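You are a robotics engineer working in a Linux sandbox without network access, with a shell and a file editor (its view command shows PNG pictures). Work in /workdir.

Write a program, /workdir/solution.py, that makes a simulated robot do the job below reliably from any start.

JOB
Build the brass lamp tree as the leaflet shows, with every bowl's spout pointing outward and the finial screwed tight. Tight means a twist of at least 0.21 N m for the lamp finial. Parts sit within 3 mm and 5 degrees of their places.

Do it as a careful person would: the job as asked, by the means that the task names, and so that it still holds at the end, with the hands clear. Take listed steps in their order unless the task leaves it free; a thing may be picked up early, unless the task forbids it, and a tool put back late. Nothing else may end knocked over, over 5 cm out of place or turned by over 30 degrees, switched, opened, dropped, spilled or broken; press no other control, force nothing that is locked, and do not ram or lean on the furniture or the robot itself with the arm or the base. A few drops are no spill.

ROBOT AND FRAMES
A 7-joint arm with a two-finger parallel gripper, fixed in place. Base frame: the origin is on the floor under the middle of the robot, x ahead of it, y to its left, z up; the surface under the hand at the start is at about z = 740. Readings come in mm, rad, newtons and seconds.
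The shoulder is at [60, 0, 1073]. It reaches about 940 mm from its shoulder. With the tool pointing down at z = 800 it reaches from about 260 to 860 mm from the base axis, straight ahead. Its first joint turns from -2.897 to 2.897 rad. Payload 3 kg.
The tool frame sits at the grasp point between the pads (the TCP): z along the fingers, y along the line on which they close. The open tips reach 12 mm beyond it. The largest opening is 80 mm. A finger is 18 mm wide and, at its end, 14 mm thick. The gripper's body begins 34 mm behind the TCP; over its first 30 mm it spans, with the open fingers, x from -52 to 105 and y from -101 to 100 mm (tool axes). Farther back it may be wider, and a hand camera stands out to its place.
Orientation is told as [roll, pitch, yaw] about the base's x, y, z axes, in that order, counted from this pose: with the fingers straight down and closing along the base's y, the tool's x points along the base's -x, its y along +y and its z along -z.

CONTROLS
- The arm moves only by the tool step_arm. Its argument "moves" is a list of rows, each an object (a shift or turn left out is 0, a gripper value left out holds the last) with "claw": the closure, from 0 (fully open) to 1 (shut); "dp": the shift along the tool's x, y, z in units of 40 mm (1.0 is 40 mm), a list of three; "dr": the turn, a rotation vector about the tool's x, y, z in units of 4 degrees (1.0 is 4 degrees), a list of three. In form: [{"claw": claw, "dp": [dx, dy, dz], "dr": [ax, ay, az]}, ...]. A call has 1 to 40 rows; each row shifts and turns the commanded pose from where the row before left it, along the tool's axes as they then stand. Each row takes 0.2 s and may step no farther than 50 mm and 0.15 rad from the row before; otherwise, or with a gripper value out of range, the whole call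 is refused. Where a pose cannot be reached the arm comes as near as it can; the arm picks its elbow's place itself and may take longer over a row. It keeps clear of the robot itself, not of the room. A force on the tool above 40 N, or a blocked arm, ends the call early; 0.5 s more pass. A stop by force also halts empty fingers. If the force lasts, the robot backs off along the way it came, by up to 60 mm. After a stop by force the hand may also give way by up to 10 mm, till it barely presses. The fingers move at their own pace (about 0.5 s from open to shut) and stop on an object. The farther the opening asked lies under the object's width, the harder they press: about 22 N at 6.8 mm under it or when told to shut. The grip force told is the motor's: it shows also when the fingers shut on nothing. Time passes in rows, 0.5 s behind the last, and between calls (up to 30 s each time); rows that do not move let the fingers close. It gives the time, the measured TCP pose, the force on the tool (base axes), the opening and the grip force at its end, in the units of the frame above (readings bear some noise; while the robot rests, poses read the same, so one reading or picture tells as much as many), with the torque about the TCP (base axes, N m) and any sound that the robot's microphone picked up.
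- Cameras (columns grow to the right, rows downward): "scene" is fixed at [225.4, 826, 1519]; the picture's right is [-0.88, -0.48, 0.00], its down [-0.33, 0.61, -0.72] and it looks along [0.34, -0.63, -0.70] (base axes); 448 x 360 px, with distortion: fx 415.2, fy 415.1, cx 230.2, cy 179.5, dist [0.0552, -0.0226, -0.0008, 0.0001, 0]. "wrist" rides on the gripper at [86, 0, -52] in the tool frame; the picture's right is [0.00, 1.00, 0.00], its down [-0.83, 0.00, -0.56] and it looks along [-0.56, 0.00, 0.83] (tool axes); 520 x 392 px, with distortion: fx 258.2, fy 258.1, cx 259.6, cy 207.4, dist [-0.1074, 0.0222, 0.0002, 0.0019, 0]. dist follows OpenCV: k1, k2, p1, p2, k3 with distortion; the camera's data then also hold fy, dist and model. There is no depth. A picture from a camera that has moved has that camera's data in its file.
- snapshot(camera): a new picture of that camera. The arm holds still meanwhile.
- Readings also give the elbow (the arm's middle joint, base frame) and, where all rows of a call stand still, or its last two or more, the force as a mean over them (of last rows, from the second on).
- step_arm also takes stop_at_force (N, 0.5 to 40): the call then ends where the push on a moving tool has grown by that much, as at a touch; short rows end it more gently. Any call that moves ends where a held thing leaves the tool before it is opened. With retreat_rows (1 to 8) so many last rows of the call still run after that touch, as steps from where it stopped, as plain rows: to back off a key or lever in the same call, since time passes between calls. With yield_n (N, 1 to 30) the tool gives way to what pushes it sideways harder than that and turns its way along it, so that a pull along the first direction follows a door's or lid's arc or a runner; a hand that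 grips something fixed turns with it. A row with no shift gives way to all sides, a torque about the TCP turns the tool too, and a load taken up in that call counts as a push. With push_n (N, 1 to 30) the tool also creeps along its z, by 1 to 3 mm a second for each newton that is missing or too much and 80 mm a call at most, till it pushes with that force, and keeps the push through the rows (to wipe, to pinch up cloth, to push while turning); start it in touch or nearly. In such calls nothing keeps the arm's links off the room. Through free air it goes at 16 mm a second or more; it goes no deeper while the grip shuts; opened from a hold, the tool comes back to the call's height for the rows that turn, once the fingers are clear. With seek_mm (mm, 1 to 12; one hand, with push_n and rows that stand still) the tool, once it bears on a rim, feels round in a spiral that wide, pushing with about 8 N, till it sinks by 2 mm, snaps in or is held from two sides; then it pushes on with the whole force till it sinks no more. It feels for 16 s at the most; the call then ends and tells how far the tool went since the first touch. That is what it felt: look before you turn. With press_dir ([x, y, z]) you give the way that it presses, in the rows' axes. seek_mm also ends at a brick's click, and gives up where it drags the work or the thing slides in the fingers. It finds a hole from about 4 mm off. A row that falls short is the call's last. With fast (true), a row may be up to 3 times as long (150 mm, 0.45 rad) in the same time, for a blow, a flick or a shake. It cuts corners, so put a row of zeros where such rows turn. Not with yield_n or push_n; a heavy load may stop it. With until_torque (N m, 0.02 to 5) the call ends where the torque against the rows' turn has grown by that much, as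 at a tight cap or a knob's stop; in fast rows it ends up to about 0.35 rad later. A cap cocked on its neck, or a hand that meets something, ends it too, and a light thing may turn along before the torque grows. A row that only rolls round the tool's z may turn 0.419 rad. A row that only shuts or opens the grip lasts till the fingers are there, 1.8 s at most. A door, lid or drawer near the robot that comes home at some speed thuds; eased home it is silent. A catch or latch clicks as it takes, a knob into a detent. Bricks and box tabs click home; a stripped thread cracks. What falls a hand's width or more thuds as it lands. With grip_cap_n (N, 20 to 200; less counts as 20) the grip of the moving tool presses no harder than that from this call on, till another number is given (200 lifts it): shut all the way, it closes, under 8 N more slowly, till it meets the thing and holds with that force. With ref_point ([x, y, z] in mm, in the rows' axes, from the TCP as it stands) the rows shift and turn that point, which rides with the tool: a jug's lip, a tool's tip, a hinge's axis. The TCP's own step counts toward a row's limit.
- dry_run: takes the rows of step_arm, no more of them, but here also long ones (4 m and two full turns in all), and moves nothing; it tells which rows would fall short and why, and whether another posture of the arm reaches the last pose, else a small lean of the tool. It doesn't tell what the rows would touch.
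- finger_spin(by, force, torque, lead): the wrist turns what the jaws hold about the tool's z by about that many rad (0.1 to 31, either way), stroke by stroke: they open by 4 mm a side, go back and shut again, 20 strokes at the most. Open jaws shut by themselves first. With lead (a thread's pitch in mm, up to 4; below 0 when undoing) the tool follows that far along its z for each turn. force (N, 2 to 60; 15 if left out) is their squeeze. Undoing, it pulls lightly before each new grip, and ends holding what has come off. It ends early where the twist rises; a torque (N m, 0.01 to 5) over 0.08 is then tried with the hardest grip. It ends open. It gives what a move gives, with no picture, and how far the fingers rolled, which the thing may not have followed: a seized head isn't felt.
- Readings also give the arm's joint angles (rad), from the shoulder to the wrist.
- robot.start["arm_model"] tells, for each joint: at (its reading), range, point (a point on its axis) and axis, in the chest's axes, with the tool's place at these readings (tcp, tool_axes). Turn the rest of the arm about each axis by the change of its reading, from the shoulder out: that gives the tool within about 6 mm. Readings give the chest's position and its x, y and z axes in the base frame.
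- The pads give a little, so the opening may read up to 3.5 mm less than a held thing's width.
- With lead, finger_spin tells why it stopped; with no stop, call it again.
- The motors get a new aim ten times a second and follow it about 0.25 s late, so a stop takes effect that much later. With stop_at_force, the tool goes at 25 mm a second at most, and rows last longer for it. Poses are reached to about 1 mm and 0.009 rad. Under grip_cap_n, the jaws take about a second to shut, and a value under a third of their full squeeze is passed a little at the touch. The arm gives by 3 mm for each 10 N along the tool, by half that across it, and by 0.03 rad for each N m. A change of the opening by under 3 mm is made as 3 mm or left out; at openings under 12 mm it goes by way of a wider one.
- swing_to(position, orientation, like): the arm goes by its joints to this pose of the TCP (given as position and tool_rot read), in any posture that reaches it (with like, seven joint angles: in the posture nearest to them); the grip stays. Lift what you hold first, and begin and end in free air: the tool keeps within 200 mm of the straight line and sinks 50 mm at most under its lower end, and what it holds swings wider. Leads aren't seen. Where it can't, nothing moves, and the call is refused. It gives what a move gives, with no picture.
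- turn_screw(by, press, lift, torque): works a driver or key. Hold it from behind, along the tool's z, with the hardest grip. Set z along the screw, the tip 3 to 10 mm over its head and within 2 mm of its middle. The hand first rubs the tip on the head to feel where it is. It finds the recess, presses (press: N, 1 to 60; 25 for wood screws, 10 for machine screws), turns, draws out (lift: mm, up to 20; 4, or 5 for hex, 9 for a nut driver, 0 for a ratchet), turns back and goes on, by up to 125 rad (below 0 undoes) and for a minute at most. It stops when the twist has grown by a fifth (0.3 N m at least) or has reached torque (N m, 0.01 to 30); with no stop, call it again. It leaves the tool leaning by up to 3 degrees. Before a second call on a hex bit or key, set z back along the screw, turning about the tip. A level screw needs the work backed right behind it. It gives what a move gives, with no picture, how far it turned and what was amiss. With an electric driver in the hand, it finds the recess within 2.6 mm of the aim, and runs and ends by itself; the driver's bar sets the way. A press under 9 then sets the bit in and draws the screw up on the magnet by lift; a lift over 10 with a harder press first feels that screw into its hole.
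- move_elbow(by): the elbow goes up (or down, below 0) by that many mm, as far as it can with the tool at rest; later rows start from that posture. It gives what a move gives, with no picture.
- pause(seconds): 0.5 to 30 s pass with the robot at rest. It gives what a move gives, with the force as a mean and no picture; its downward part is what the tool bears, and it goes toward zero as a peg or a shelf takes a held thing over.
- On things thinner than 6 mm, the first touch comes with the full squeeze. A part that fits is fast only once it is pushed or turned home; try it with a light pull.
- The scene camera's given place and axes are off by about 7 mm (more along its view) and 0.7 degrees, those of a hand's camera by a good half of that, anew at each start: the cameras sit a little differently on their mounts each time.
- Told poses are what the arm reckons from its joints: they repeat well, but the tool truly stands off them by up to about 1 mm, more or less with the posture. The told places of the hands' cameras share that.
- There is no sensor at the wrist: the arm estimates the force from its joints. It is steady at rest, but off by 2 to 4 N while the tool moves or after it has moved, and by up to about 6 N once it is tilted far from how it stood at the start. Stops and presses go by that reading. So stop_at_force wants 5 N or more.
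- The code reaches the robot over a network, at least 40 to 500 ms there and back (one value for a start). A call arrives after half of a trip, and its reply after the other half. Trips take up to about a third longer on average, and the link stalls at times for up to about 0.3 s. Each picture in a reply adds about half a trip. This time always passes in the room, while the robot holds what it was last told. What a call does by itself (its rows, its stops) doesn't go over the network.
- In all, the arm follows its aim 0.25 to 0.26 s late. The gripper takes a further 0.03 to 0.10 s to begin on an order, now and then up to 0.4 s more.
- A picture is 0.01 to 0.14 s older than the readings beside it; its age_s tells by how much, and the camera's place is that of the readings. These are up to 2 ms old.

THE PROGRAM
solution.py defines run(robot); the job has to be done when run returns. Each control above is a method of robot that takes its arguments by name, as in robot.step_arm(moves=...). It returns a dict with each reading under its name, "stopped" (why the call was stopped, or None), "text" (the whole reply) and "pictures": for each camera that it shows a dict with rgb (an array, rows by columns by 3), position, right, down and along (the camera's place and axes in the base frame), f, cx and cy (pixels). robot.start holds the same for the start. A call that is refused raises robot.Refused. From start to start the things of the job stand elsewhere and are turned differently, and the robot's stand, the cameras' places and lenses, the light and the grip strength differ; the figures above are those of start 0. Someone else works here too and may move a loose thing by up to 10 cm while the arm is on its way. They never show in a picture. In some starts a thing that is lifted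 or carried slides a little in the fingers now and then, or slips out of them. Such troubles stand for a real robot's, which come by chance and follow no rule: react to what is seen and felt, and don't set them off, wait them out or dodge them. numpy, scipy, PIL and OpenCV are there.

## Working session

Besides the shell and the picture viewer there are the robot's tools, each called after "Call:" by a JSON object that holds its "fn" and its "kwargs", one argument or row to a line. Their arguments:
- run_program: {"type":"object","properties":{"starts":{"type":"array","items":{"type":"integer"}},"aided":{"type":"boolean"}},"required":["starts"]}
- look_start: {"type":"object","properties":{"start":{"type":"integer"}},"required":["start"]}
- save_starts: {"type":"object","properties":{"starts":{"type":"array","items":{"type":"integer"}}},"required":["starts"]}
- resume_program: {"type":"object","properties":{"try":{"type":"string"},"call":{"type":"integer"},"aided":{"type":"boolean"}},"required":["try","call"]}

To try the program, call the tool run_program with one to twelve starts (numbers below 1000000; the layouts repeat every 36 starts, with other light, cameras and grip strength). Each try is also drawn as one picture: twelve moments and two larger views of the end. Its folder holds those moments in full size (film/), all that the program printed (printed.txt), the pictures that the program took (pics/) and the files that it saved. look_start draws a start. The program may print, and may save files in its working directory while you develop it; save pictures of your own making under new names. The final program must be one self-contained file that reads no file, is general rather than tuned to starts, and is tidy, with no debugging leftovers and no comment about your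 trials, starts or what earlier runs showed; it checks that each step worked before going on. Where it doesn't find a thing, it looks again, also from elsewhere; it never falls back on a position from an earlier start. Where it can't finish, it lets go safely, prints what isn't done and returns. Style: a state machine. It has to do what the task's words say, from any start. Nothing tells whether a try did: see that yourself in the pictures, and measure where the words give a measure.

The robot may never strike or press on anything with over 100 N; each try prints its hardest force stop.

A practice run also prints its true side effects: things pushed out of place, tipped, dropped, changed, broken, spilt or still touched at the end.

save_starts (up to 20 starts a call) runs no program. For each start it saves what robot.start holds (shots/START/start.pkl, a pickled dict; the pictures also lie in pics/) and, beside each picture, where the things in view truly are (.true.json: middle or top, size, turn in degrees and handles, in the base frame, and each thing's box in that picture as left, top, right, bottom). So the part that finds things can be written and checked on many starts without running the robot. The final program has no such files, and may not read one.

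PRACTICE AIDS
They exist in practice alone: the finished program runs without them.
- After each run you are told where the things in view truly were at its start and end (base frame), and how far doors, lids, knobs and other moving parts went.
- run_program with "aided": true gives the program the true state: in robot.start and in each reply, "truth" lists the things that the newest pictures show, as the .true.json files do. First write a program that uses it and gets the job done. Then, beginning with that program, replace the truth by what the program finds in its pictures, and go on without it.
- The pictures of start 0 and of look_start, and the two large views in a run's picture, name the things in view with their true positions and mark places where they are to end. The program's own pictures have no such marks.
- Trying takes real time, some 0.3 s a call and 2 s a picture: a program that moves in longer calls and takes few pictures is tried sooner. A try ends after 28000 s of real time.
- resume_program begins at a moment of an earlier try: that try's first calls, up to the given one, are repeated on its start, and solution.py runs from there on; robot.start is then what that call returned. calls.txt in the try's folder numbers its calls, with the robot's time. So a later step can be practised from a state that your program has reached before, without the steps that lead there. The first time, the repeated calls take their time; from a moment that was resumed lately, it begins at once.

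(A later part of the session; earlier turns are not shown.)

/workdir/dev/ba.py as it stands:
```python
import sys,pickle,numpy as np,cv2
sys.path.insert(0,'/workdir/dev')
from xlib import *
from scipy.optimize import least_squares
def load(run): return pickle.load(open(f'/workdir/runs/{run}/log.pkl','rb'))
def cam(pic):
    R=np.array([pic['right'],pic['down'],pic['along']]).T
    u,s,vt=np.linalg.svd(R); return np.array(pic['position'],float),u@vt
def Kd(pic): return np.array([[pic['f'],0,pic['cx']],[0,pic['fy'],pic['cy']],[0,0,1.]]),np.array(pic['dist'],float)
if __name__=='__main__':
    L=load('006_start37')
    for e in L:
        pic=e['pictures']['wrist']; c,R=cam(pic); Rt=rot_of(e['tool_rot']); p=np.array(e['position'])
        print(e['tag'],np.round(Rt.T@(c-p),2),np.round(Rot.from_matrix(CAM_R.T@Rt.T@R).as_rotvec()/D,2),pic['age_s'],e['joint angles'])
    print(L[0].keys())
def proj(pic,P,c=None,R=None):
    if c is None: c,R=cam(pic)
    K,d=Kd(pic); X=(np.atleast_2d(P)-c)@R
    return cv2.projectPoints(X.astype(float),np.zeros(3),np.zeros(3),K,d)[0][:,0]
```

View /workdir/v/a.png

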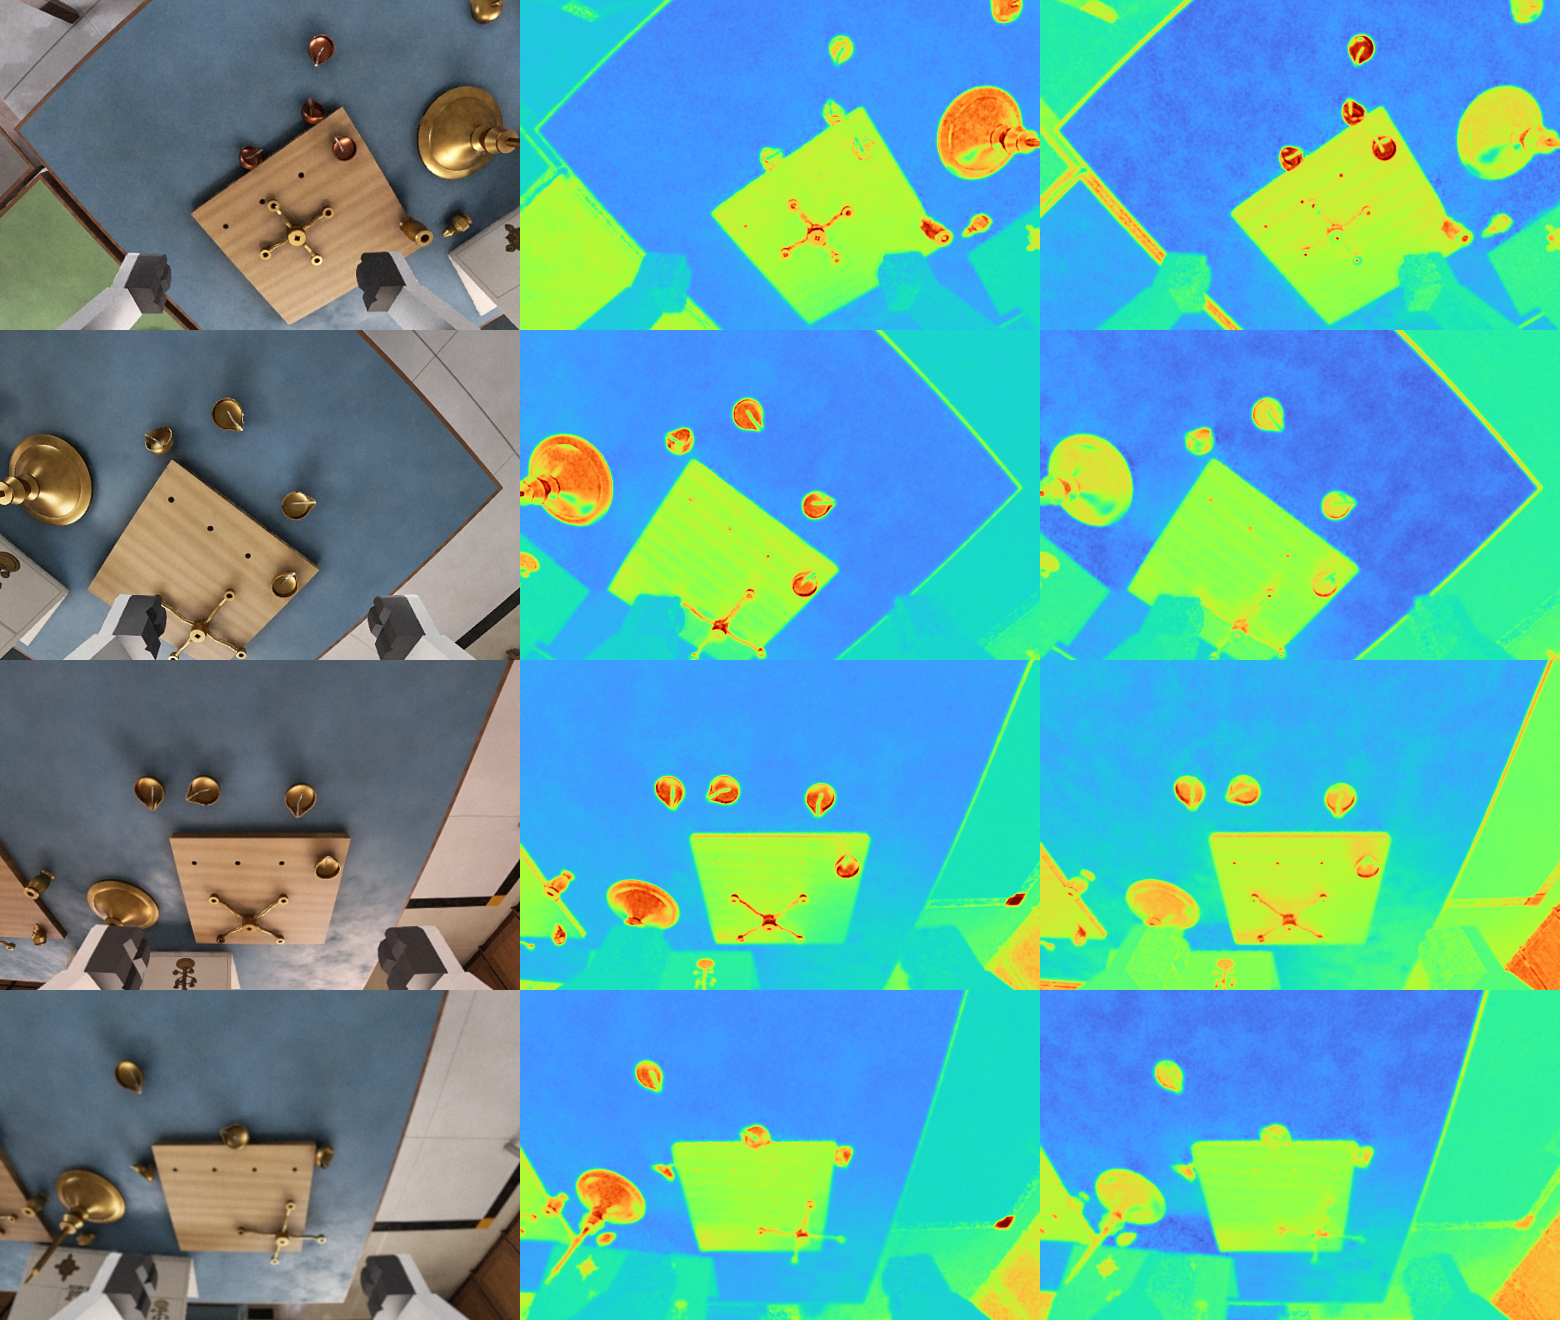

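```bash
mkdir -p /workdir/src; cd /workdir/src; cat > 10_geometry.py <<'E'
import numpy as np
import cv2
from scipy.optimize import least_squares
from scipy.spatial.transform import Rotation

# --------------------------------------------------------------------------
# Geometry. Lengths are in mm, angles in rad, a pose is a 4 x 4 matrix.
# --------------------------------------------------------------------------
DEG = np.pi / 180
EX, EY, EZ = np.eye(3)


def unit(v):
    return v / np.maximum(np.linalg.norm(v, axis=-1, keepdims=True), 1e-9)


def turn(vector):
    """Rotation matrix of a rotation vector."""
    return cv2.Rodrigues(np.asarray(vector, float))[0]


def turn_vector(matrix):
    return Rotation.from_matrix(matrix).as_rotvec()


def pose(position=(0, 0, 0), axes=np.eye(3)):
    result = np.eye(4)
    result[:3, :3], result[:3, 3] = axes, position
    return result


def spin(angle, axis=EZ):
    return pose(axes=turn(axis * angle))


def inverse(frame):
    return pose(-frame[:3, :3].T @ frame[:3, 3], frame[:3, :3].T)


def apply(frame, points):
    return np.asarray(points, float) @ frame[:3, :3].T + frame[:3, 3]


def shifted(frame, shift):
    return pose(frame[:3, 3] + shift, frame[:3, :3])


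def turned(frame, vector, pivot):
    """The frame turned by a rotation vector about a point."""
    axes = turn(vector)
    return pose(pivot + axes @ (frame[:3, 3] - pivot), axes @ frame[:3, :3])


def heading(vector):
    return np.arctan2(vector[1], vector[0])


def level(angle):
    """Horizontal unit vector of a heading."""
    return np.array([np.cos(angle), np.sin(angle), 0.0])


def wrap(angle, period=2 * np.pi):
    return (angle + period / 2) % period - period / 2


def tilt(frame):
    return np.arccos(np.clip(frame[2, 2], -1, 1))


def gap(a, b):
    """Distance and angle between two poses."""
    return np.linalg.norm(a[:3, 3] - b[:3, 3]), np.linalg.norm(turn_vector(a[:3, :3] @ b[:3, :3].T))


def between(a, b, share):
    axes = turn(share * turn_vector(b[:3, :3] @ a[:3, :3].T)) @ a[:3, :3]
    return pose(a[:3, 3] + share * (b[:3, 3] - a[:3, 3]), axes)


E
cat > ../dev/core0.py <<'E'
exec(open('/workdir/src/10_geometry.py').read())
import pickle,json,sys,time
TOOL_DOWN=np.diag([-1.,1,-1])
CAMERA=pose((86.45,0,-52),np.array([[0,1,0],[-0.8271,0,-0.562],[-0.562,0,0.8271]]).T)
CAMERA[:3,:3]=Rotation.from_matrix(CAMERA[:3,:3]).as_matrix()
def circle(r,z,n=32,centre=(0,0)):
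    a=np.arange(n)*2*np.pi/n; r=r*(1+(np.pi/n)**2/3)
    return np.c_[centre[0]+r*np.cos(a),centre[1]+r*np.sin(a),np.full(n,float(z))]
def lathe(profile,n=32,centre=(0,0)):
    return np.vstack([circle(r,z,n,centre) for r,z in profile])
class Shape:
    def __init__(self,pieces,lines=()):
        self.pieces=pieces; self.points=np.vstack(pieces+[np.zeros((0,3))]+[l for l,_ in lines])
        ends=np.cumsum([0]+[len(p) for p in pieces]+[len(l) for l,_ in lines])
        self.spans=list(zip(ends[:-1],ends[1:]))[:len(pieces)]
        self.lines=[(np.arange(a,b),n) for (a,b),(_,n) in zip(list(zip(ends[:-1],ends[1:]))[len(pieces):],lines)]
def closed(p): return np.vstack([p,p[:1]])
_maps={}
class View:
    SIZE=(600,450)
    def __init__(self,pic,width=80):
        self.f=pic['f']; self.centre=np.array([pic['cx']+40,pic['cy']+29])
        if 'm' not in _maps:
            K=np.array([[pic['f'],0,pic['cx']],[0,pic['fy'],pic['cy']],[0,0,1.]]); K2=np.array([[self.f,0,self.centre[0]],[0,self.f,self.centre[1]],[0,0,1.]])
            _maps['m']=cv2.initUndistortRectifyMap(K,np.array(pic['dist'],float),None,K2,self.SIZE,cv2.CV_32FC1)
        mx,my=_maps['m']; h,w=pic['rgb'].shape[:2]
        self.rgb=np.clip(cv2.remap(pic['rgb'].astype(np.float32),mx,my,cv2.INTER_CUBIC,borderMode=cv2.BORDER_REPLICATE),0,255)
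        self.valid=(mx>2)&(mx<w-3)&(my>2)&(my<h-3); self.inside=self.valid.copy()
        self.told=pose(pic['position'],Rotation.from_matrix(np.array([pic['right'],pic['down'],pic['along']]).T).as_matrix())
        self.tool=self.told@inverse(CAMERA); self.camera=self.told; self.width=width
        self.colour=cv2.GaussianBlur(self.rgb@np.array([[0.3,0,1.0],[0.4,1.0,-1.0],[0.3,-1.0,0]],np.float32),(0,0),0.6)
    def mount(self,x): self.camera=self.told@pose(x[:3],turn(np.array(x[3:])*DEG))
    def project(self,P):
        X=(P-self.camera[:3,3])@self.camera[:3,:3]
        return X[...,:2]/np.maximum(X[...,2:],1)*self.f+self.centre
def resample(uv,idx,spacing):
    d=np.diff(uv[idx],axis=0); L=np.linalg.norm(d,axis=1); s=np.r_[0,np.cumsum(L)]
    at=np.arange(spacing/2,s[-1],spacing); k=np.searchsorted(s,at)-1
    t=d[k]/L[k,None]
    return idx[k],idx[k+1],(at-s[k])/L[k],np.c_[t[:,1],-t[:,0]]
def outline(view,shape,T,spacing=3):
    P=apply(T,shape.points); uv=view.project(P); out=[]
    if shape.spans:
        lo=np.floor(uv.min(0))-4; size=(np.ceil(uv.max(0))+4-lo).astype(int)*2
        mask=np.zeros(size[::-1],np.uint8)
        for a,b in shape.spans:
            h=a+cv2.convexHull(uv[a:b].astype(np.float32),returnPoints=False)[:,0]
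            cv2.fillConvexPoly(mask,np.round((uv[h]-lo)*32).astype(np.int32),1,shift=4)
            out.append(resample(uv,np.r_[h,h[0]],spacing))
        a,b,w,n=[np.concatenate(x) for x in zip(*out)]
        u=uv[a]+(uv[b]-uv[a])*w[:,None]; q=np.round((u+n*1.1-lo)*2).astype(int)
        k=mask[q[:,1],q[:,0]]==0; out=[(a[k],b[k],w[k],n[k])]
    for idx,normal in shape.lines:
        if normal is None or unit(view.camera[:3,3]-P[idx].mean(0))@T[:3,:3]@normal>0.15: out.append(resample(uv,idx,spacing))
    a,b,w,n=[np.concatenate(x) for x in zip(*out)]
    X=P[a]+(P[b]-P[a])*w[:,None]; u=view.project(X); q=np.clip(np.round(u).astype(int),0,np.array(view.SIZE)-1)
    k=view.valid[q[:,1],q[:,0]]
    return a[k],b[k],w[k],n[k],u[k]
def search(view,u,n,reach):
    s=np.arange(-np.ceil(reach*2)-2,np.ceil(reach*2)+2.1)/2; t=np.c_[-n[:,1],n[:,0]]
    prof=0
    for k in (-1,0,1):
        m=(u[:,None]+s[None,:,None]*n[:,None]+k*t[:,None]).astype(np.float32)
        prof=prof+cv2.remap(view.colour,m[...,0],m[...,1],cv2.INTER_CUBIC)/3
    g=np.linalg.norm(prof[:,2:]-prof[:,:-2],axis=2); s=s[1:-1]
    l,c,r=g[:,:-2],g[:,1:-1],g[:,2:]; s=s[1:-1]
    strength=c/(c+8)
    score=((c>=l)&(c>r))*strength**2*np.exp(-(s/reach)**2)
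    k=score.argmax(1); i=np.arange(len(u)); l,c,r=l[i,k],c[i,k],r[i,k]
    off=s[k]+0.25*np.clip((r-l)/np.maximum(2*c-l-r,1e-6),-1,1)
    return u+n*off[:,None],strength[i,k]**2*(score[i,k]>0)
def load(run): return pickle.load(open(f'/workdir/runs/{run}/log.pkl','rb'))
def views(run,tag):
    return [View(e['pictures']['wrist'],e['grip_width']) for e in load(run) if e['tag']==tag]
def joint_fit(build,x0,sig,reaches,verbose=True,fs=0.3):
    """build(x) -> list of (view, shape, pose) with the views' mounts set"""
    x=np.array(x0,float); x0=x.copy(); sig=np.array(sig,float)
    for reach in reaches:
        M=[]
        for v,sh,T in build(x):
            a,b,w,n,u=outline(v,sh,T)
            o,wt=search(v,u,n,reach) if len(u) else (u,w)
            M.append((a,b,w[:,None],n,o,np.sqrt(wt)))
        def res(x):
            r=[]
            for (v,sh,T),(a,b,w,n,o,wt) in zip(build(x),M):
                X=sh.points[a]*(1-w)+sh.points[b]*w
                r.append(((v.project(apply(T,X))-o)*n).sum(1))
            return np.concatenate(r)
        W=np.concatenate([m[5] for m in M]); r0=res(x)
        J=np.array([(res(x+e*1e-3)-r0)/1e-3 for e in np.eye(len(x))]).T
        dx=np.zeros(len(x)); sc=max(fs,reach/4)
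        for it in range(12):
            r=r0+J@dx; w=W**2/(1+(r/sc)**2)/sc**2
            dx=-np.linalg.solve((J.T*w)@J+np.diag(1/sig**2),(J.T*w)@r0+(x-x0)/sig**2)
        x=x+dx
    r=res(x)
    if verbose: print('n',len(r),'median',np.median(np.abs(r[W>0.5])).round(3),'strong',(W>0.5).mean().round(2))
    return x
def draw(v,items,S=3,margin=12,crop=True):
    im=cv2.resize((255*(v.rgb[:,:,::-1]/255)**0.8).astype(np.uint8),None,fx=S,fy=S,interpolation=cv2.INTER_CUBIC); U=[]
    for sh,T in items:
        u=outline(v,sh,T,2.5)[4]; U.append(u)
        for p in u: cv2.circle(im,tuple(np.round(((p+0.5)*S-0.5)*8).astype(int)),6,(0,255,0),-1,cv2.LINE_AA,3)
    U=np.vstack(U)
    if crop and len(U):
        lo=np.maximum((U.min(0)-margin)*S,0).astype(int); hi=((U.max(0)+margin)*S).astype(int); im=im[lo[1]:hi[1],lo[0]:hi[0]]
    return im
def sheet(ims,cols,size,name='/workdir/v/a.png'):
    o=[]
    for i in ims:
        k=min(size[0]/i.shape[1],size[1]/i.shape[0]); i=cv2.resize(i,None,fx=k,fy=k,interpolation=cv2.INTER_AREA if k<1 else cv2.INTER_CUBIC)[:size[1],:size[0]]
        o.append(cv2.copyMakeBorder(i,0,size[1]-i.shape[0],0,size[0]-i.shape[1],0))
    while len(o)%cols: o.append(np.zeros_like(o[0]))
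    cv2.imwrite(name,np.vstack([np.hstack(o[i:i+cols]) for i in range(0,len(o),cols)]))
np.set_printoptions(suppress=True,linewidth=200)
E
cd ../dev; cat > m1.py <<'E'
from core0 import *
import ba
L=[e for e in load('009_start10') if e['tag']=='fingers']; pic=L[0]['pictures']['wrist']; K,d=ba.Kd(pic)
m=np.array([-3.09,-0.34,-3.33,-0.32,0.78,0.1]); C=CAMERA@pose(m[:3],turn(m[3:]*DEG))
pts=dict(A=((443,81),(806,84)),B=((489,81),(851,85)),C=((387,200),(796,211)),D=((375,203),(779,214)),E=((186,354),(645,384)),G=((437,202),(846,211)),H=((494,292),(864,297)),I=((568,290),(929,299)),J=((372,430),(812,390)),K=((578,85),(929,87)),F=((126,462),(630,462)))
for k,(a,b) in pts.items():
    uv=(np.array([a,b])+0.5)/3.5-0.5+[0,260]; xy=cv2.undistortPoints(uv.reshape(-1,1,2),K,d)[:,0]
    def res(P): 
        X=apply(inverse(C),[P+[0,-40,0],P]); return (X[:,:2]/X[:,2:]-xy).ravel()*258
    s=least_squares(res,[0,0,0.]); print(k,s.x.round(1),s.fun.round(1))
E
python3 m1.py
```

```text
A [ 10.9 -12.9   7.9] [-0.  -0.4  0.   0.4]
B [10.  -8.2  8.7] [-0.  -0.1  0.   0.1]
C [ 10.9 -12.8  -7. ] [ 0.   0.1 -0.  -0.1]
D [ 10.  -14.5  -6.7] [-0. -0.  0.  0.]
E [ 11.6 -23.7 -23.1] [ 0.   0.8 -0.  -0.8]
G [10.1 -8.1 -6.4] [ 0.   0.1 -0.  -0.1]
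H [-5.9 -6.8 -7. ] [-0.  -0.4  0.   0.5]
I [-9.1  0.2 -5.2] [ 0.   0.7 -0.  -0.7]
J [  3.1 -10.7 -22.5] [-0.1 -9.3  0.1  9.4]
K [ 6.4  0.4 11.3] [-0. -0.  0.  0.]
F [ 13.7 -22.8 -30.8] [-0.1 -5.   0.1  5.1]
```

```bash
cd /workdir; ls; ls dev src runs; cat src/10_geometry.py; cat dev/xlib.py
```

```text
dev
pics
runs
shots
solution.py
src
start0
tab.py
tab2.py
v
dev:
ba.py
core0.py
e1.py
e2.py
e3.py
e4.py
e5.py
kin.py
m1.py
mont.py
t1.py
t2.py
t3.py
t4.py
t5.py
t6.py
t7.py
xlib.py

runs:
002_start1
004_start37
005_start37
006_start37
007_start37
008_start38
009_start10
009_start38
009_start7

src:
10_geometry.py
import numpy as np
import cv2
from scipy.optimize import least_squares
from scipy.spatial.transform import Rotation

# --------------------------------------------------------------------------
# Geometry. Lengths are in mm, angles in rad, a pose is a 4 x 4 matrix.
# --------------------------------------------------------------------------
DEG = np.pi / 180
EX, EY, EZ = np.eye(3)


def unit(v):
    return v / np.maximum(np.linalg.norm(v, axis=-1, keepdims=True), 1e-9)


def turn(vector):
    """Rotation matrix of a rotation vector."""
    return cv2.Rodrigues(np.asarray(vector, float))[0]


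def turn_vector(matrix):
    return Rotation.from_matrix(matrix).as_rotvec()


def pose(position=(0, 0, 0), axes=np.eye(3)):
    result = np.eye(4)
    result[:3, :3], result[:3, 3] = axes, position
    return result


def spin(angle, axis=EZ):
    return pose(axes=turn(axis * angle))


def inverse(frame):
    return pose(-frame[:3, :3].T @ frame[:3, 3], frame[:3, :3].T)


def apply(frame, points):
    return np.asarray(points, float) @ frame[:3, :3].T + frame[:3, 3]


def shifted(frame, shift):
    return pose(frame[:3, 3] + shift, frame[:3, :3])


def turned(frame, vector, pivot):
    """The frame turned by a rotation vector about a point."""
    axes = turn(vector)
    return pose(pivot + axes @ (frame[:3, 3] - pivot), axes @ frame[:3, :3])


def heading(vector):
    return np.arctan2(vector[1], vector[0])


def level(angle):
    """Horizontal unit vector of a heading."""
    return np.array([np.cos(angle), np.sin(angle), 0.0])


def wrap(angle, period=2 * np.pi):
    return (angle + period / 2) % period - period / 2


def tilt(frame):
    return np.arccos(np.clip(frame[2, 2], -1, 1))


def gap(a, b):
    """Distance and angle between two poses."""
    return np.linalg.norm(a[:3, 3] - b[:3, 3]), np.linalg.norm(turn_vector(a[:3, :3] @ b[:3, :3].T))


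def between(a, b, share):
    axes = turn(share * turn_vector(b[:3, :3] @ a[:3, :3].T)) @ a[:3, :3]
    return pose(a[:3, 3] + share * (b[:3, 3] - a[:3, 3]), axes)


import numpy as np, cv2, pickle, json, time, os
from scipy.spatial.transform import Rotation as Rot
R0=np.diag([-1.,1,-1])
CAM_P=np.array([86.,0,-52])
CAM_R=np.array([[0,1,0],[-0.829,0,-0.5592],[-0.5592,0,0.829]]).T
def rot_of(rpy): return Rot.from_euler('xyz',rpy).as_matrix()@R0
def rpy_of(R): return Rot.from_matrix(R@R0).as_euler('xyz')
def rz(a): return Rot.from_rotvec([0,0,a]).as_matrix()
def ry(a): return Rot.from_rotvec([0,a,0]).as_matrix()
def rx(a): return Rot.from_rotvec([a,0,0]).as_matrix()
D=np.pi/180
class X:
    def __init__(s,robot):
        s.r=robot; s.last=robot.start; s.claw=0.; s.log=[]
        s.sync()
    def say(s,*a): print(*a,file=open('log.txt','a'))
    def sync(s):
        s.p=np.array(s.last['position'],float); s.R=rot_of(s.last['tool_rot'])
    def take(s,r):
        s.last=r; return r
    def rows(s,p,R,step=40,ang=0.13):
        rv=Rot.from_matrix(s.R.T@R).as_rotvec(); d=np.array(p,float)-s.p
        n=max(1,int(np.ceil(max(np.linalg.norm(d)/step,np.linalg.norm(rv)/ang))))
        out=[];Rc=s.R
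        for i in range(n):
            out.append({'dp':(Rc.T@d/n/40).tolist(),'dr':(rv/n/(4*D)).tolist()})
            Rc=Rc@Rot.from_rotvec(rv/n).as_matrix()
        return out
    def go(s,p,R=None,step=40,claw=None,hold=0,**kw):
        s.sync()
        R=s.R if R is None else R
        rows=s.rows(p,R,step)+[{} for _ in range(hold)]
        if claw is not None: s.claw=claw
        for r in rows: r['claw']=s.claw
        while rows:
            s.take(s.r.step_arm(moves=rows[:40],**kw)); rows=rows[40:]
        s.sync()
        s.say('go',np.round(p,1),'->',np.round(s.p,1),'err',np.round(s.p-p,1),'rot',np.round(Rot.from_matrix(s.R@R.T).as_rotvec()/D,2),'F',s.last['wrist_force'],'w',s.last['grip_width'],s.last['stopped'],'t',s.last['clock'], list(s.last.get('pictures',{})))
        return s.last
    def grip(s,claw,**kw):
        s.claw=claw; s.take(s.r.step_arm(moves=[{'claw':claw}],**kw)); s.say('grip',claw,s.last['grip_width'],s.last['gripper_force']); return s.last
    def snap(s,tag='',cam='wrist'):
        r=s.r.snapshot(camera=cam)
        s.log.append({'tag':tag,'cam':cam,**s.last,**r})
        return r['pictures'][cam]
    def campose(s,target,dist,yaw,elev):
        """tool pose so that camera looks at target from dist; elev = angle of view below the horizontal (deg)"""
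        R=rz(yaw*D)@ry(-(56-elev)*D)@R0
        along=R@CAM_R[:,2]
        return np.array(target)-along*dist-R@CAM_P,R
    def save(s,name='log.pkl'):
        pickle.dump(s.log,open(name,'wb'))

def fk_frames(q):
    qs=np.array([q[0],q[1],q[2],-q[3],q[4],np.pi-q[5],q[6]+np.pi/4])
    a=[0,0,0,82.5,-82.5,0,88]; d=[0,0,316,0,384,0,0]; al=[0,-1,1,1,-1,1,1]
    T=np.eye(4); T[:3,3]=[60,0,1073]; out=[]
    for i in range(7):
        ca,sa=np.cos(al[i]*np.pi/2),np.sin(al[i]*np.pi/2); c,s=np.cos(qs[i]),np.sin(qs[i])
        T=T@np.array([[c,-s,0,a[i]],[s*ca,c*ca,-sa,-sa*d[i]],[s*sa,c*sa,ca,ca*d[i]],[0,0,0,1]]); out.append(T)
    H=np.eye(4); H[:3,:3]=rz(-np.pi/4+np.pi); H[2,3]=207
    out.append(T@H)
    return out
QLO=np.array([-2.862,-1.727,-2.862,0.105,-2.862,-0.576,-3.647]); QHI=np.array([2.862,1.727,2.862,3.036,2.862,3.124,2.077])
SG=np.array([1,1,1,-1,1,-1,1.])
def ik(p,R,q=None,tidy=True):
    if q is None:
        az=np.arctan2(p[1],p[0]-60); yaw=np.arctan2(-R[0,1],R[1,1])
        q7=(az-yaw+0.785+np.pi)%(2*np.pi)-np.pi-0.785
        q=np.array([az,0.3,0,1.9,0,0.95,q7])
    q=np.array(q,float)
    for it in range(80):
        T=fk_frames(q); e=np.r_[(p-T[7][:3,3])/300,Rot.from_matrix(R@T[7][:3,:3].T).as_rotvec()]
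        z=np.array([t[:3,2] for t in T[:7]])*SG[:,None]; o=np.array([t[:3,3] for t in T[:7]])
        J=np.vstack([np.cross(z,T[7][:3,3]-o).T/300,z.T])
        Ji=J.T@np.linalg.inv(J@J.T+1e-3*np.eye(6)); dq=Ji@e
        if tidy and it<50: 
            g=np.zeros(7); g[2]=-q[2]*0.5; dq+=g-Ji@(J@g)
        q=np.clip(q+dq*min(1,0.4/max(np.abs(dq).max(),1e-9)),QLO+0.02,QHI-0.02)
        if np.abs(e).max()<2e-4 and (it>50 or not tidy): return q
    return None
class Y(X):
    def settle(s):
        s.take(s.r.pause(seconds=0.6)); 
    def swing(s,p,R):
        q=ik(np.array(p,float),R)
        if q is None: print('no ik',p); return False
        try: s.take(s.r.swing_to(position=[float(a) for a in p],orientation=rpy_of(R).tolist(),like=q.tolist()))
        except s.r.Refused as e: print('refused',p,e); return False
        s.sync(); s.settle(); s.sync()
        s.say('swing',np.round(p),'err',np.round(s.p-p,1),np.round(np.array(s.last['joint angles'])-q,2),s.last['stopped'],s.last['clock']); return True
```

```bash
cd /workdir; cat dev/core0.py; cat dev/e5.py; cat dev/mont.py
```

```text
exec(open('/workdir/src/10_geometry.py').read())
import pickle,json,sys,time
TOOL_DOWN=np.diag([-1.,1,-1])
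CAMERA=pose((86.45,0,-52),np.array([[0,1,0],[-0.8271,0,-0.562],[-0.562,0,0.8271]]).T)
CAMERA[:3,:3]=Rotation.from_matrix(CAMERA[:3,:3]).as_matrix()
def circle(r,z,n=32,centre=(0,0)):
    a=np.arange(n)*2*np.pi/n; r=r*(1+(np.pi/n)**2/3)
    return np.c_[centre[0]+r*np.cos(a),centre[1]+r*np.sin(a),np.full(n,float(z))]
def lathe(profile,n=32,centre=(0,0)):
    return np.vstack([circle(r,z,n,centre) for r,z in profile])
class Shape:
    def __init__(self,pieces,lines=()):
        self.pieces=pieces; self.points=np.vstack(pieces+[np.zeros((0,3))]+[l for l,_ in lines])
        ends=np.cumsum([0]+[len(p) for p in pieces]+[len(l) for l,_ in lines])
        self.spans=list(zip(ends[:-1],ends[1:]))[:len(pieces)]
        self.lines=[(np.arange(a,b),n) for (a,b),(_,n) in zip(list(zip(ends[:-1],ends[1:]))[len(pieces):],lines)]
def closed(p): return np.vstack([p,p[:1]])
_maps={}
class View:
    SIZE=(600,450)
    def __init__(self,pic,width=80):
        self.f=pic['f']; self.centre=np.array([pic['cx']+40,pic['cy']+29])
        if 'm' not in _maps:
            K=np.array([[pic['f'],0,pic['cx']],[0,pic['fy'],pic['cy']],[0,0,1.]]); K2=np.array([[self.f,0,self.centre[0]],[0,self.f,self.centre[1]],[0,0,1.]])
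            _maps['m']=cv2.initUndistortRectifyMap(K,np.array(pic['dist'],float),None,K2,self.SIZE,cv2.CV_32FC1)
        mx,my=_maps['m']; h,w=pic['rgb'].shape[:2]
        self.rgb=np.clip(cv2.remap(pic['rgb'].astype(np.float32),mx,my,cv2.INTER_CUBIC,borderMode=cv2.BORDER_REPLICATE),0,255)
        self.valid=(mx>2)&(mx<w-3)&(my>2)&(my<h-3); self.inside=self.valid.copy()
        self.told=pose(pic['position'],Rotation.from_matrix(np.array([pic['right'],pic['down'],pic['along']]).T).as_matrix())
        self.tool=self.told@inverse(CAMERA); self.camera=self.told; self.width=width
        self.colour=cv2.GaussianBlur(self.rgb@np.array([[0.3,0,1.0],[0.4,1.0,-1.0],[0.3,-1.0,0]],np.float32),(0,0),0.6)
    def mount(self,x): self.camera=self.told@pose(x[:3],turn(np.array(x[3:])*DEG))
    def project(self,P):
        X=(P-self.camera[:3,3])@self.camera[:3,:3]
        return X[...,:2]/np.maximum(X[...,2:],1)*self.f+self.centre
def resample(uv,idx,spacing):
    d=np.diff(uv[idx],axis=0); L=np.linalg.norm(d,axis=1); s=np.r_[0,np.cumsum(L)]
    at=np.arange(spacing/2,s[-1],spacing); k=np.searchsorted(s,at)-1
    t=d[k]/L[k,None]
    return idx[k],idx[k+1],(at-s[k])/L[k],np.c_[t[:,1],-t[:,0]]
def outline(view,shape,T,spacing=3):
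    P=apply(T,shape.points); uv=view.project(P); out=[]
    if shape.spans:
        lo=np.floor(uv.min(0))-4; size=(np.ceil(uv.max(0))+4-lo).astype(int)*2
        mask=np.zeros(size[::-1],np.uint8)
        for a,b in shape.spans:
            h=a+cv2.convexHull(uv[a:b].astype(np.float32),returnPoints=False)[:,0]
            cv2.fillConvexPoly(mask,np.round((uv[h]-lo)*32).astype(np.int32),1,shift=4)
            out.append(resample(uv,np.r_[h,h[0]],spacing))
        a,b,w,n=[np.concatenate(x) for x in zip(*out)]
        u=uv[a]+(uv[b]-uv[a])*w[:,None]; q=np.round((u+n*1.1-lo)*2).astype(int)
        k=mask[q[:,1],q[:,0]]==0; out=[(a[k],b[k],w[k],n[k])]
    for idx,normal in shape.lines:
        if normal is None or unit(view.camera[:3,3]-P[idx].mean(0))@T[:3,:3]@normal>0.15: out.append(resample(uv,idx,spacing))
    a,b,w,n=[np.concatenate(x) for x in zip(*out)]
    X=P[a]+(P[b]-P[a])*w[:,None]; u=view.project(X); q=np.clip(np.round(u).astype(int),0,np.array(view.SIZE)-1)
    k=view.valid[q[:,1],q[:,0]]
    return a[k],b[k],w[k],n[k],u[k]
def search(view,u,n,reach):
    s=np.arange(-np.ceil(reach*2)-2,np.ceil(reach*2)+2.1)/2; t=np.c_[-n[:,1],n[:,0]]
    prof=0
    for k in (-1,0,1):
        m=(u[:,None]+s[None,:,None]*n[:,None]+k*t[:,None]).astype(np.float32)
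        prof=prof+cv2.remap(view.colour,m[...,0],m[...,1],cv2.INTER_CUBIC)/3
    g=np.linalg.norm(prof[:,2:]-prof[:,:-2],axis=2); s=s[1:-1]
    l,c,r=g[:,:-2],g[:,1:-1],g[:,2:]; s=s[1:-1]
    strength=c/(c+8)
    score=((c>=l)&(c>r))*strength**2*np.exp(-(s/reach)**2)
    k=score.argmax(1); i=np.arange(len(u)); l,c,r=l[i,k],c[i,k],r[i,k]
    off=s[k]+0.25*np.clip((r-l)/np.maximum(2*c-l-r,1e-6),-1,1)
    return u+n*off[:,None],strength[i,k]**2*(score[i,k]>0)
def load(run): return pickle.load(open(f'/workdir/runs/{run}/log.pkl','rb'))
def views(run,tag):
    return [View(e['pictures']['wrist'],e['grip_width']) for e in load(run) if e['tag']==tag]
def joint_fit(build,x0,sig,reaches,verbose=True,fs=0.3):
    """build(x) -> list of (view, shape, pose) with the views' mounts set"""
    x=np.array(x0,float); x0=x.copy(); sig=np.array(sig,float)
    for reach in reaches:
        M=[]
        for v,sh,T in build(x):
            a,b,w,n,u=outline(v,sh,T)
            o,wt=search(v,u,n,reach) if len(u) else (u,w)
            M.append((a,b,w[:,None],n,o,np.sqrt(wt)))
        def res(x):
            r=[]
            for (v,sh,T),(a,b,w,n,o,wt) in zip(build(x),M):
                X=sh.points[a]*(1-w)+sh.points[b]*w
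                r.append(((v.project(apply(T,X))-o)*n).sum(1))
            return np.concatenate(r)
        W=np.concatenate([m[5] for m in M]); r0=res(x)
        J=np.array([(res(x+e*1e-3)-r0)/1e-3 for e in np.eye(len(x))]).T
        dx=np.zeros(len(x)); sc=max(fs,reach/4)
        for it in range(12):
            r=r0+J@dx; w=W**2/(1+(r/sc)**2)/sc**2
            dx=-np.linalg.solve((J.T*w)@J+np.diag(1/sig**2),(J.T*w)@r0+(x-x0)/sig**2)
        x=x+dx
    r=res(x)
    if verbose: print('n',len(r),'median',np.median(np.abs(r[W>0.5])).round(3),'strong',(W>0.5).mean().round(2))
    return x
def draw(v,items,S=3,margin=12,crop=True):
    im=cv2.resize((255*(v.rgb[:,:,::-1]/255)**0.8).astype(np.uint8),None,fx=S,fy=S,interpolation=cv2.INTER_CUBIC); U=[]
    for sh,T in items:
        u=outline(v,sh,T,2.5)[4]; U.append(u)
        for p in u: cv2.circle(im,tuple(np.round(((p+0.5)*S-0.5)*8).astype(int)),6,(0,255,0),-1,cv2.LINE_AA,3)
    U=np.vstack(U)
    if crop and len(U):
        lo=np.maximum((U.min(0)-margin)*S,0).astype(int); hi=((U.max(0)+margin)*S).astype(int); im=im[lo[1]:hi[1],lo[0]:hi[0]]
    return im
def sheet(ims,cols,size,name='/workdir/v/a.png'):
    o=[]
    for i in ims:
        k=min(size[0]/i.shape[1],size[1]/i.shape[0]); i=cv2.resize(i,None,fx=k,fy=k,interpolation=cv2.INTER_AREA if k<1 else cv2.INTER_CUBIC)[:size[1],:size[0]]
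        o.append(cv2.copyMakeBorder(i,0,size[1]-i.shape[0],0,size[0]-i.shape[1],0))
    while len(o)%cols: o.append(np.zeros_like(o[0]))
    cv2.imwrite(name,np.vstack([np.hstack(o[i:i+cols]) for i in range(0,len(o),cols)]))
np.set_printoptions(suppress=True,linewidth=200)
def run(robot):
    x=Y(robot)
    T=robot.start['truth']
    def th(n): return [np.array(t['centre']) for t in T if t['name']==n]
    F=th('lamp tree foot')[0]; az=np.arctan2(F[1],F[0]-60)/D
    key={612:10,580:38,641:7}[int(F[0])]
    def look(t,dist,yaw,elev,tag,up=1050):
        p,R=x.campose(t,dist,yaw,elev)
        if up:
            if x.p[2]<up-5: x.go([x.p[0],x.p[1],up])
            if not x.swing([p[0],p[1],max(up,p[2])],R): return
        x.go(p,R,hold=2); x.settle(); x.snap(tag)
    u=np.array([np.cos(az*D),np.sin(az*D),0]); v=np.array([-u[1],u[0],0]); base=np.array([60,0,0.])
    x.swing(base+u*330+[0,0,900],rz(az*D)@ry(30*D)@R0)
    for c in [0,0.25,0.5,0.75,1,0]:
        x.grip(c); x.settle(); x.snap('fingers')
    x.go(x.p+[0,0,150])
    for yaw,el,d in [(0,56,300),(70,56,300),(140,60,300),(-70,56,300),(0,85,330),(90,85,330),(0,40,350)]:
        look([F[0],F[1],790],d,az+yaw,el,'foot',up=1020)
    for a in [-35,0,35]:
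        w=np.array([np.cos((az+a)*D),np.sin((az+a)*D),0])
        look(base+w*520+[0,0,740],400,az+a,75,'survey')
    def around(t,tag,views):
        a=np.arctan2(t[1],t[0]-60)/D; first=True
        for yaw,el,d in views:
            look(t,d,a+yaw,el,tag,up=1000 if first else 900); first=False
        x.go([x.p[0],x.p[1],1000])
    if key==10:
        around(th('wide lamp cross')[0],'wide',[(0,85,170),(0,56,150),(-45,40,170),(50,35,170),(0,25,190),(-90,56,150)])
        around(th('narrow lamp cross')[0],'narrow',[(0,85,140),(0,56,120),(-45,40,130),(50,35,130),(0,25,150),(90,56,120)])
        for t in T:
            if t['name']=='brass lamp bowl' and t['tilt']==180: around(np.array(t['centre']),'brass180',[(0,85,115),(0,45,115),(90,25,130),(0,20,150)])
        b=min([t for t in T if t['name']=='brass lamp bowl' and t['tilt']==0],key=lambda t:t['centre'][0]); around(np.array(b['centre']),'brass',[(0,88,115),(0,50,115),(90,35,115),(-80,25,130),(150,20,150)])
        b=min([t for t in T if t['name']=='copper lamp bowl' and t['tilt']==0],key=lambda t:t['centre'][0]); around(np.array(b['centre']),'copper',[(0,88,115),(0,50,115),(90,35,115),(-80,25,130),(150,20,150)])
    if key==38:
        around(th('lamp stem')[0],'stem',[(-20,56,130),(-20,35,130),(-40,22,150)])
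        around(th('lamp finial')[0],'finial',[(-10,56,130),(20,35,130),(40,22,150)])
    if key==7:
        around(th('lamp finial')[0],'finial',[(0,85,125),(0,56,120),(60,45,120),(-30,35,120),(90,30,130)])
        look([F[0],F[1],900],150,az,25,'rod'); look([F[0],F[1],930],100,az+40,35,'rod');look([F[0],F[1],830],170,az-30,20,'rod'); x.go(x.p+[0,0,100])
    x.save()
import sys,cv2,numpy as np,glob
# mont.py out scale cols rot files...
out,sc,cols,rot=sys.argv[1],float(sys.argv[2]),int(sys.argv[3]),int(sys.argv[4])
ims=[]
for f in sys.argv[5:]:
    i=cv2.imread(f)
    if rot: i=i[::-1,::-1].copy()
    i=cv2.resize(i,None,fx=sc,fy=sc,interpolation=cv2.INTER_CUBIC)
    cv2.putText(i,f.split('/')[-1][:-4],(4,14),0,0.5,(0,255,0),1)
    ims.append(i)
H=max(i.shape[0] for i in ims);W=max(i.shape[1] for i in ims)
ims=[cv2.copyMakeBorder(i,0,H-i.shape[0],0,W-i.shape[1],0) for i in ims]
while len(ims)%cols: ims.append(np.zeros_like(ims[0]))
cv2.imwrite(out,np.vstack([np.hstack(ims[i:i+cols]) for i in range(0,len(ims),cols)]))
```

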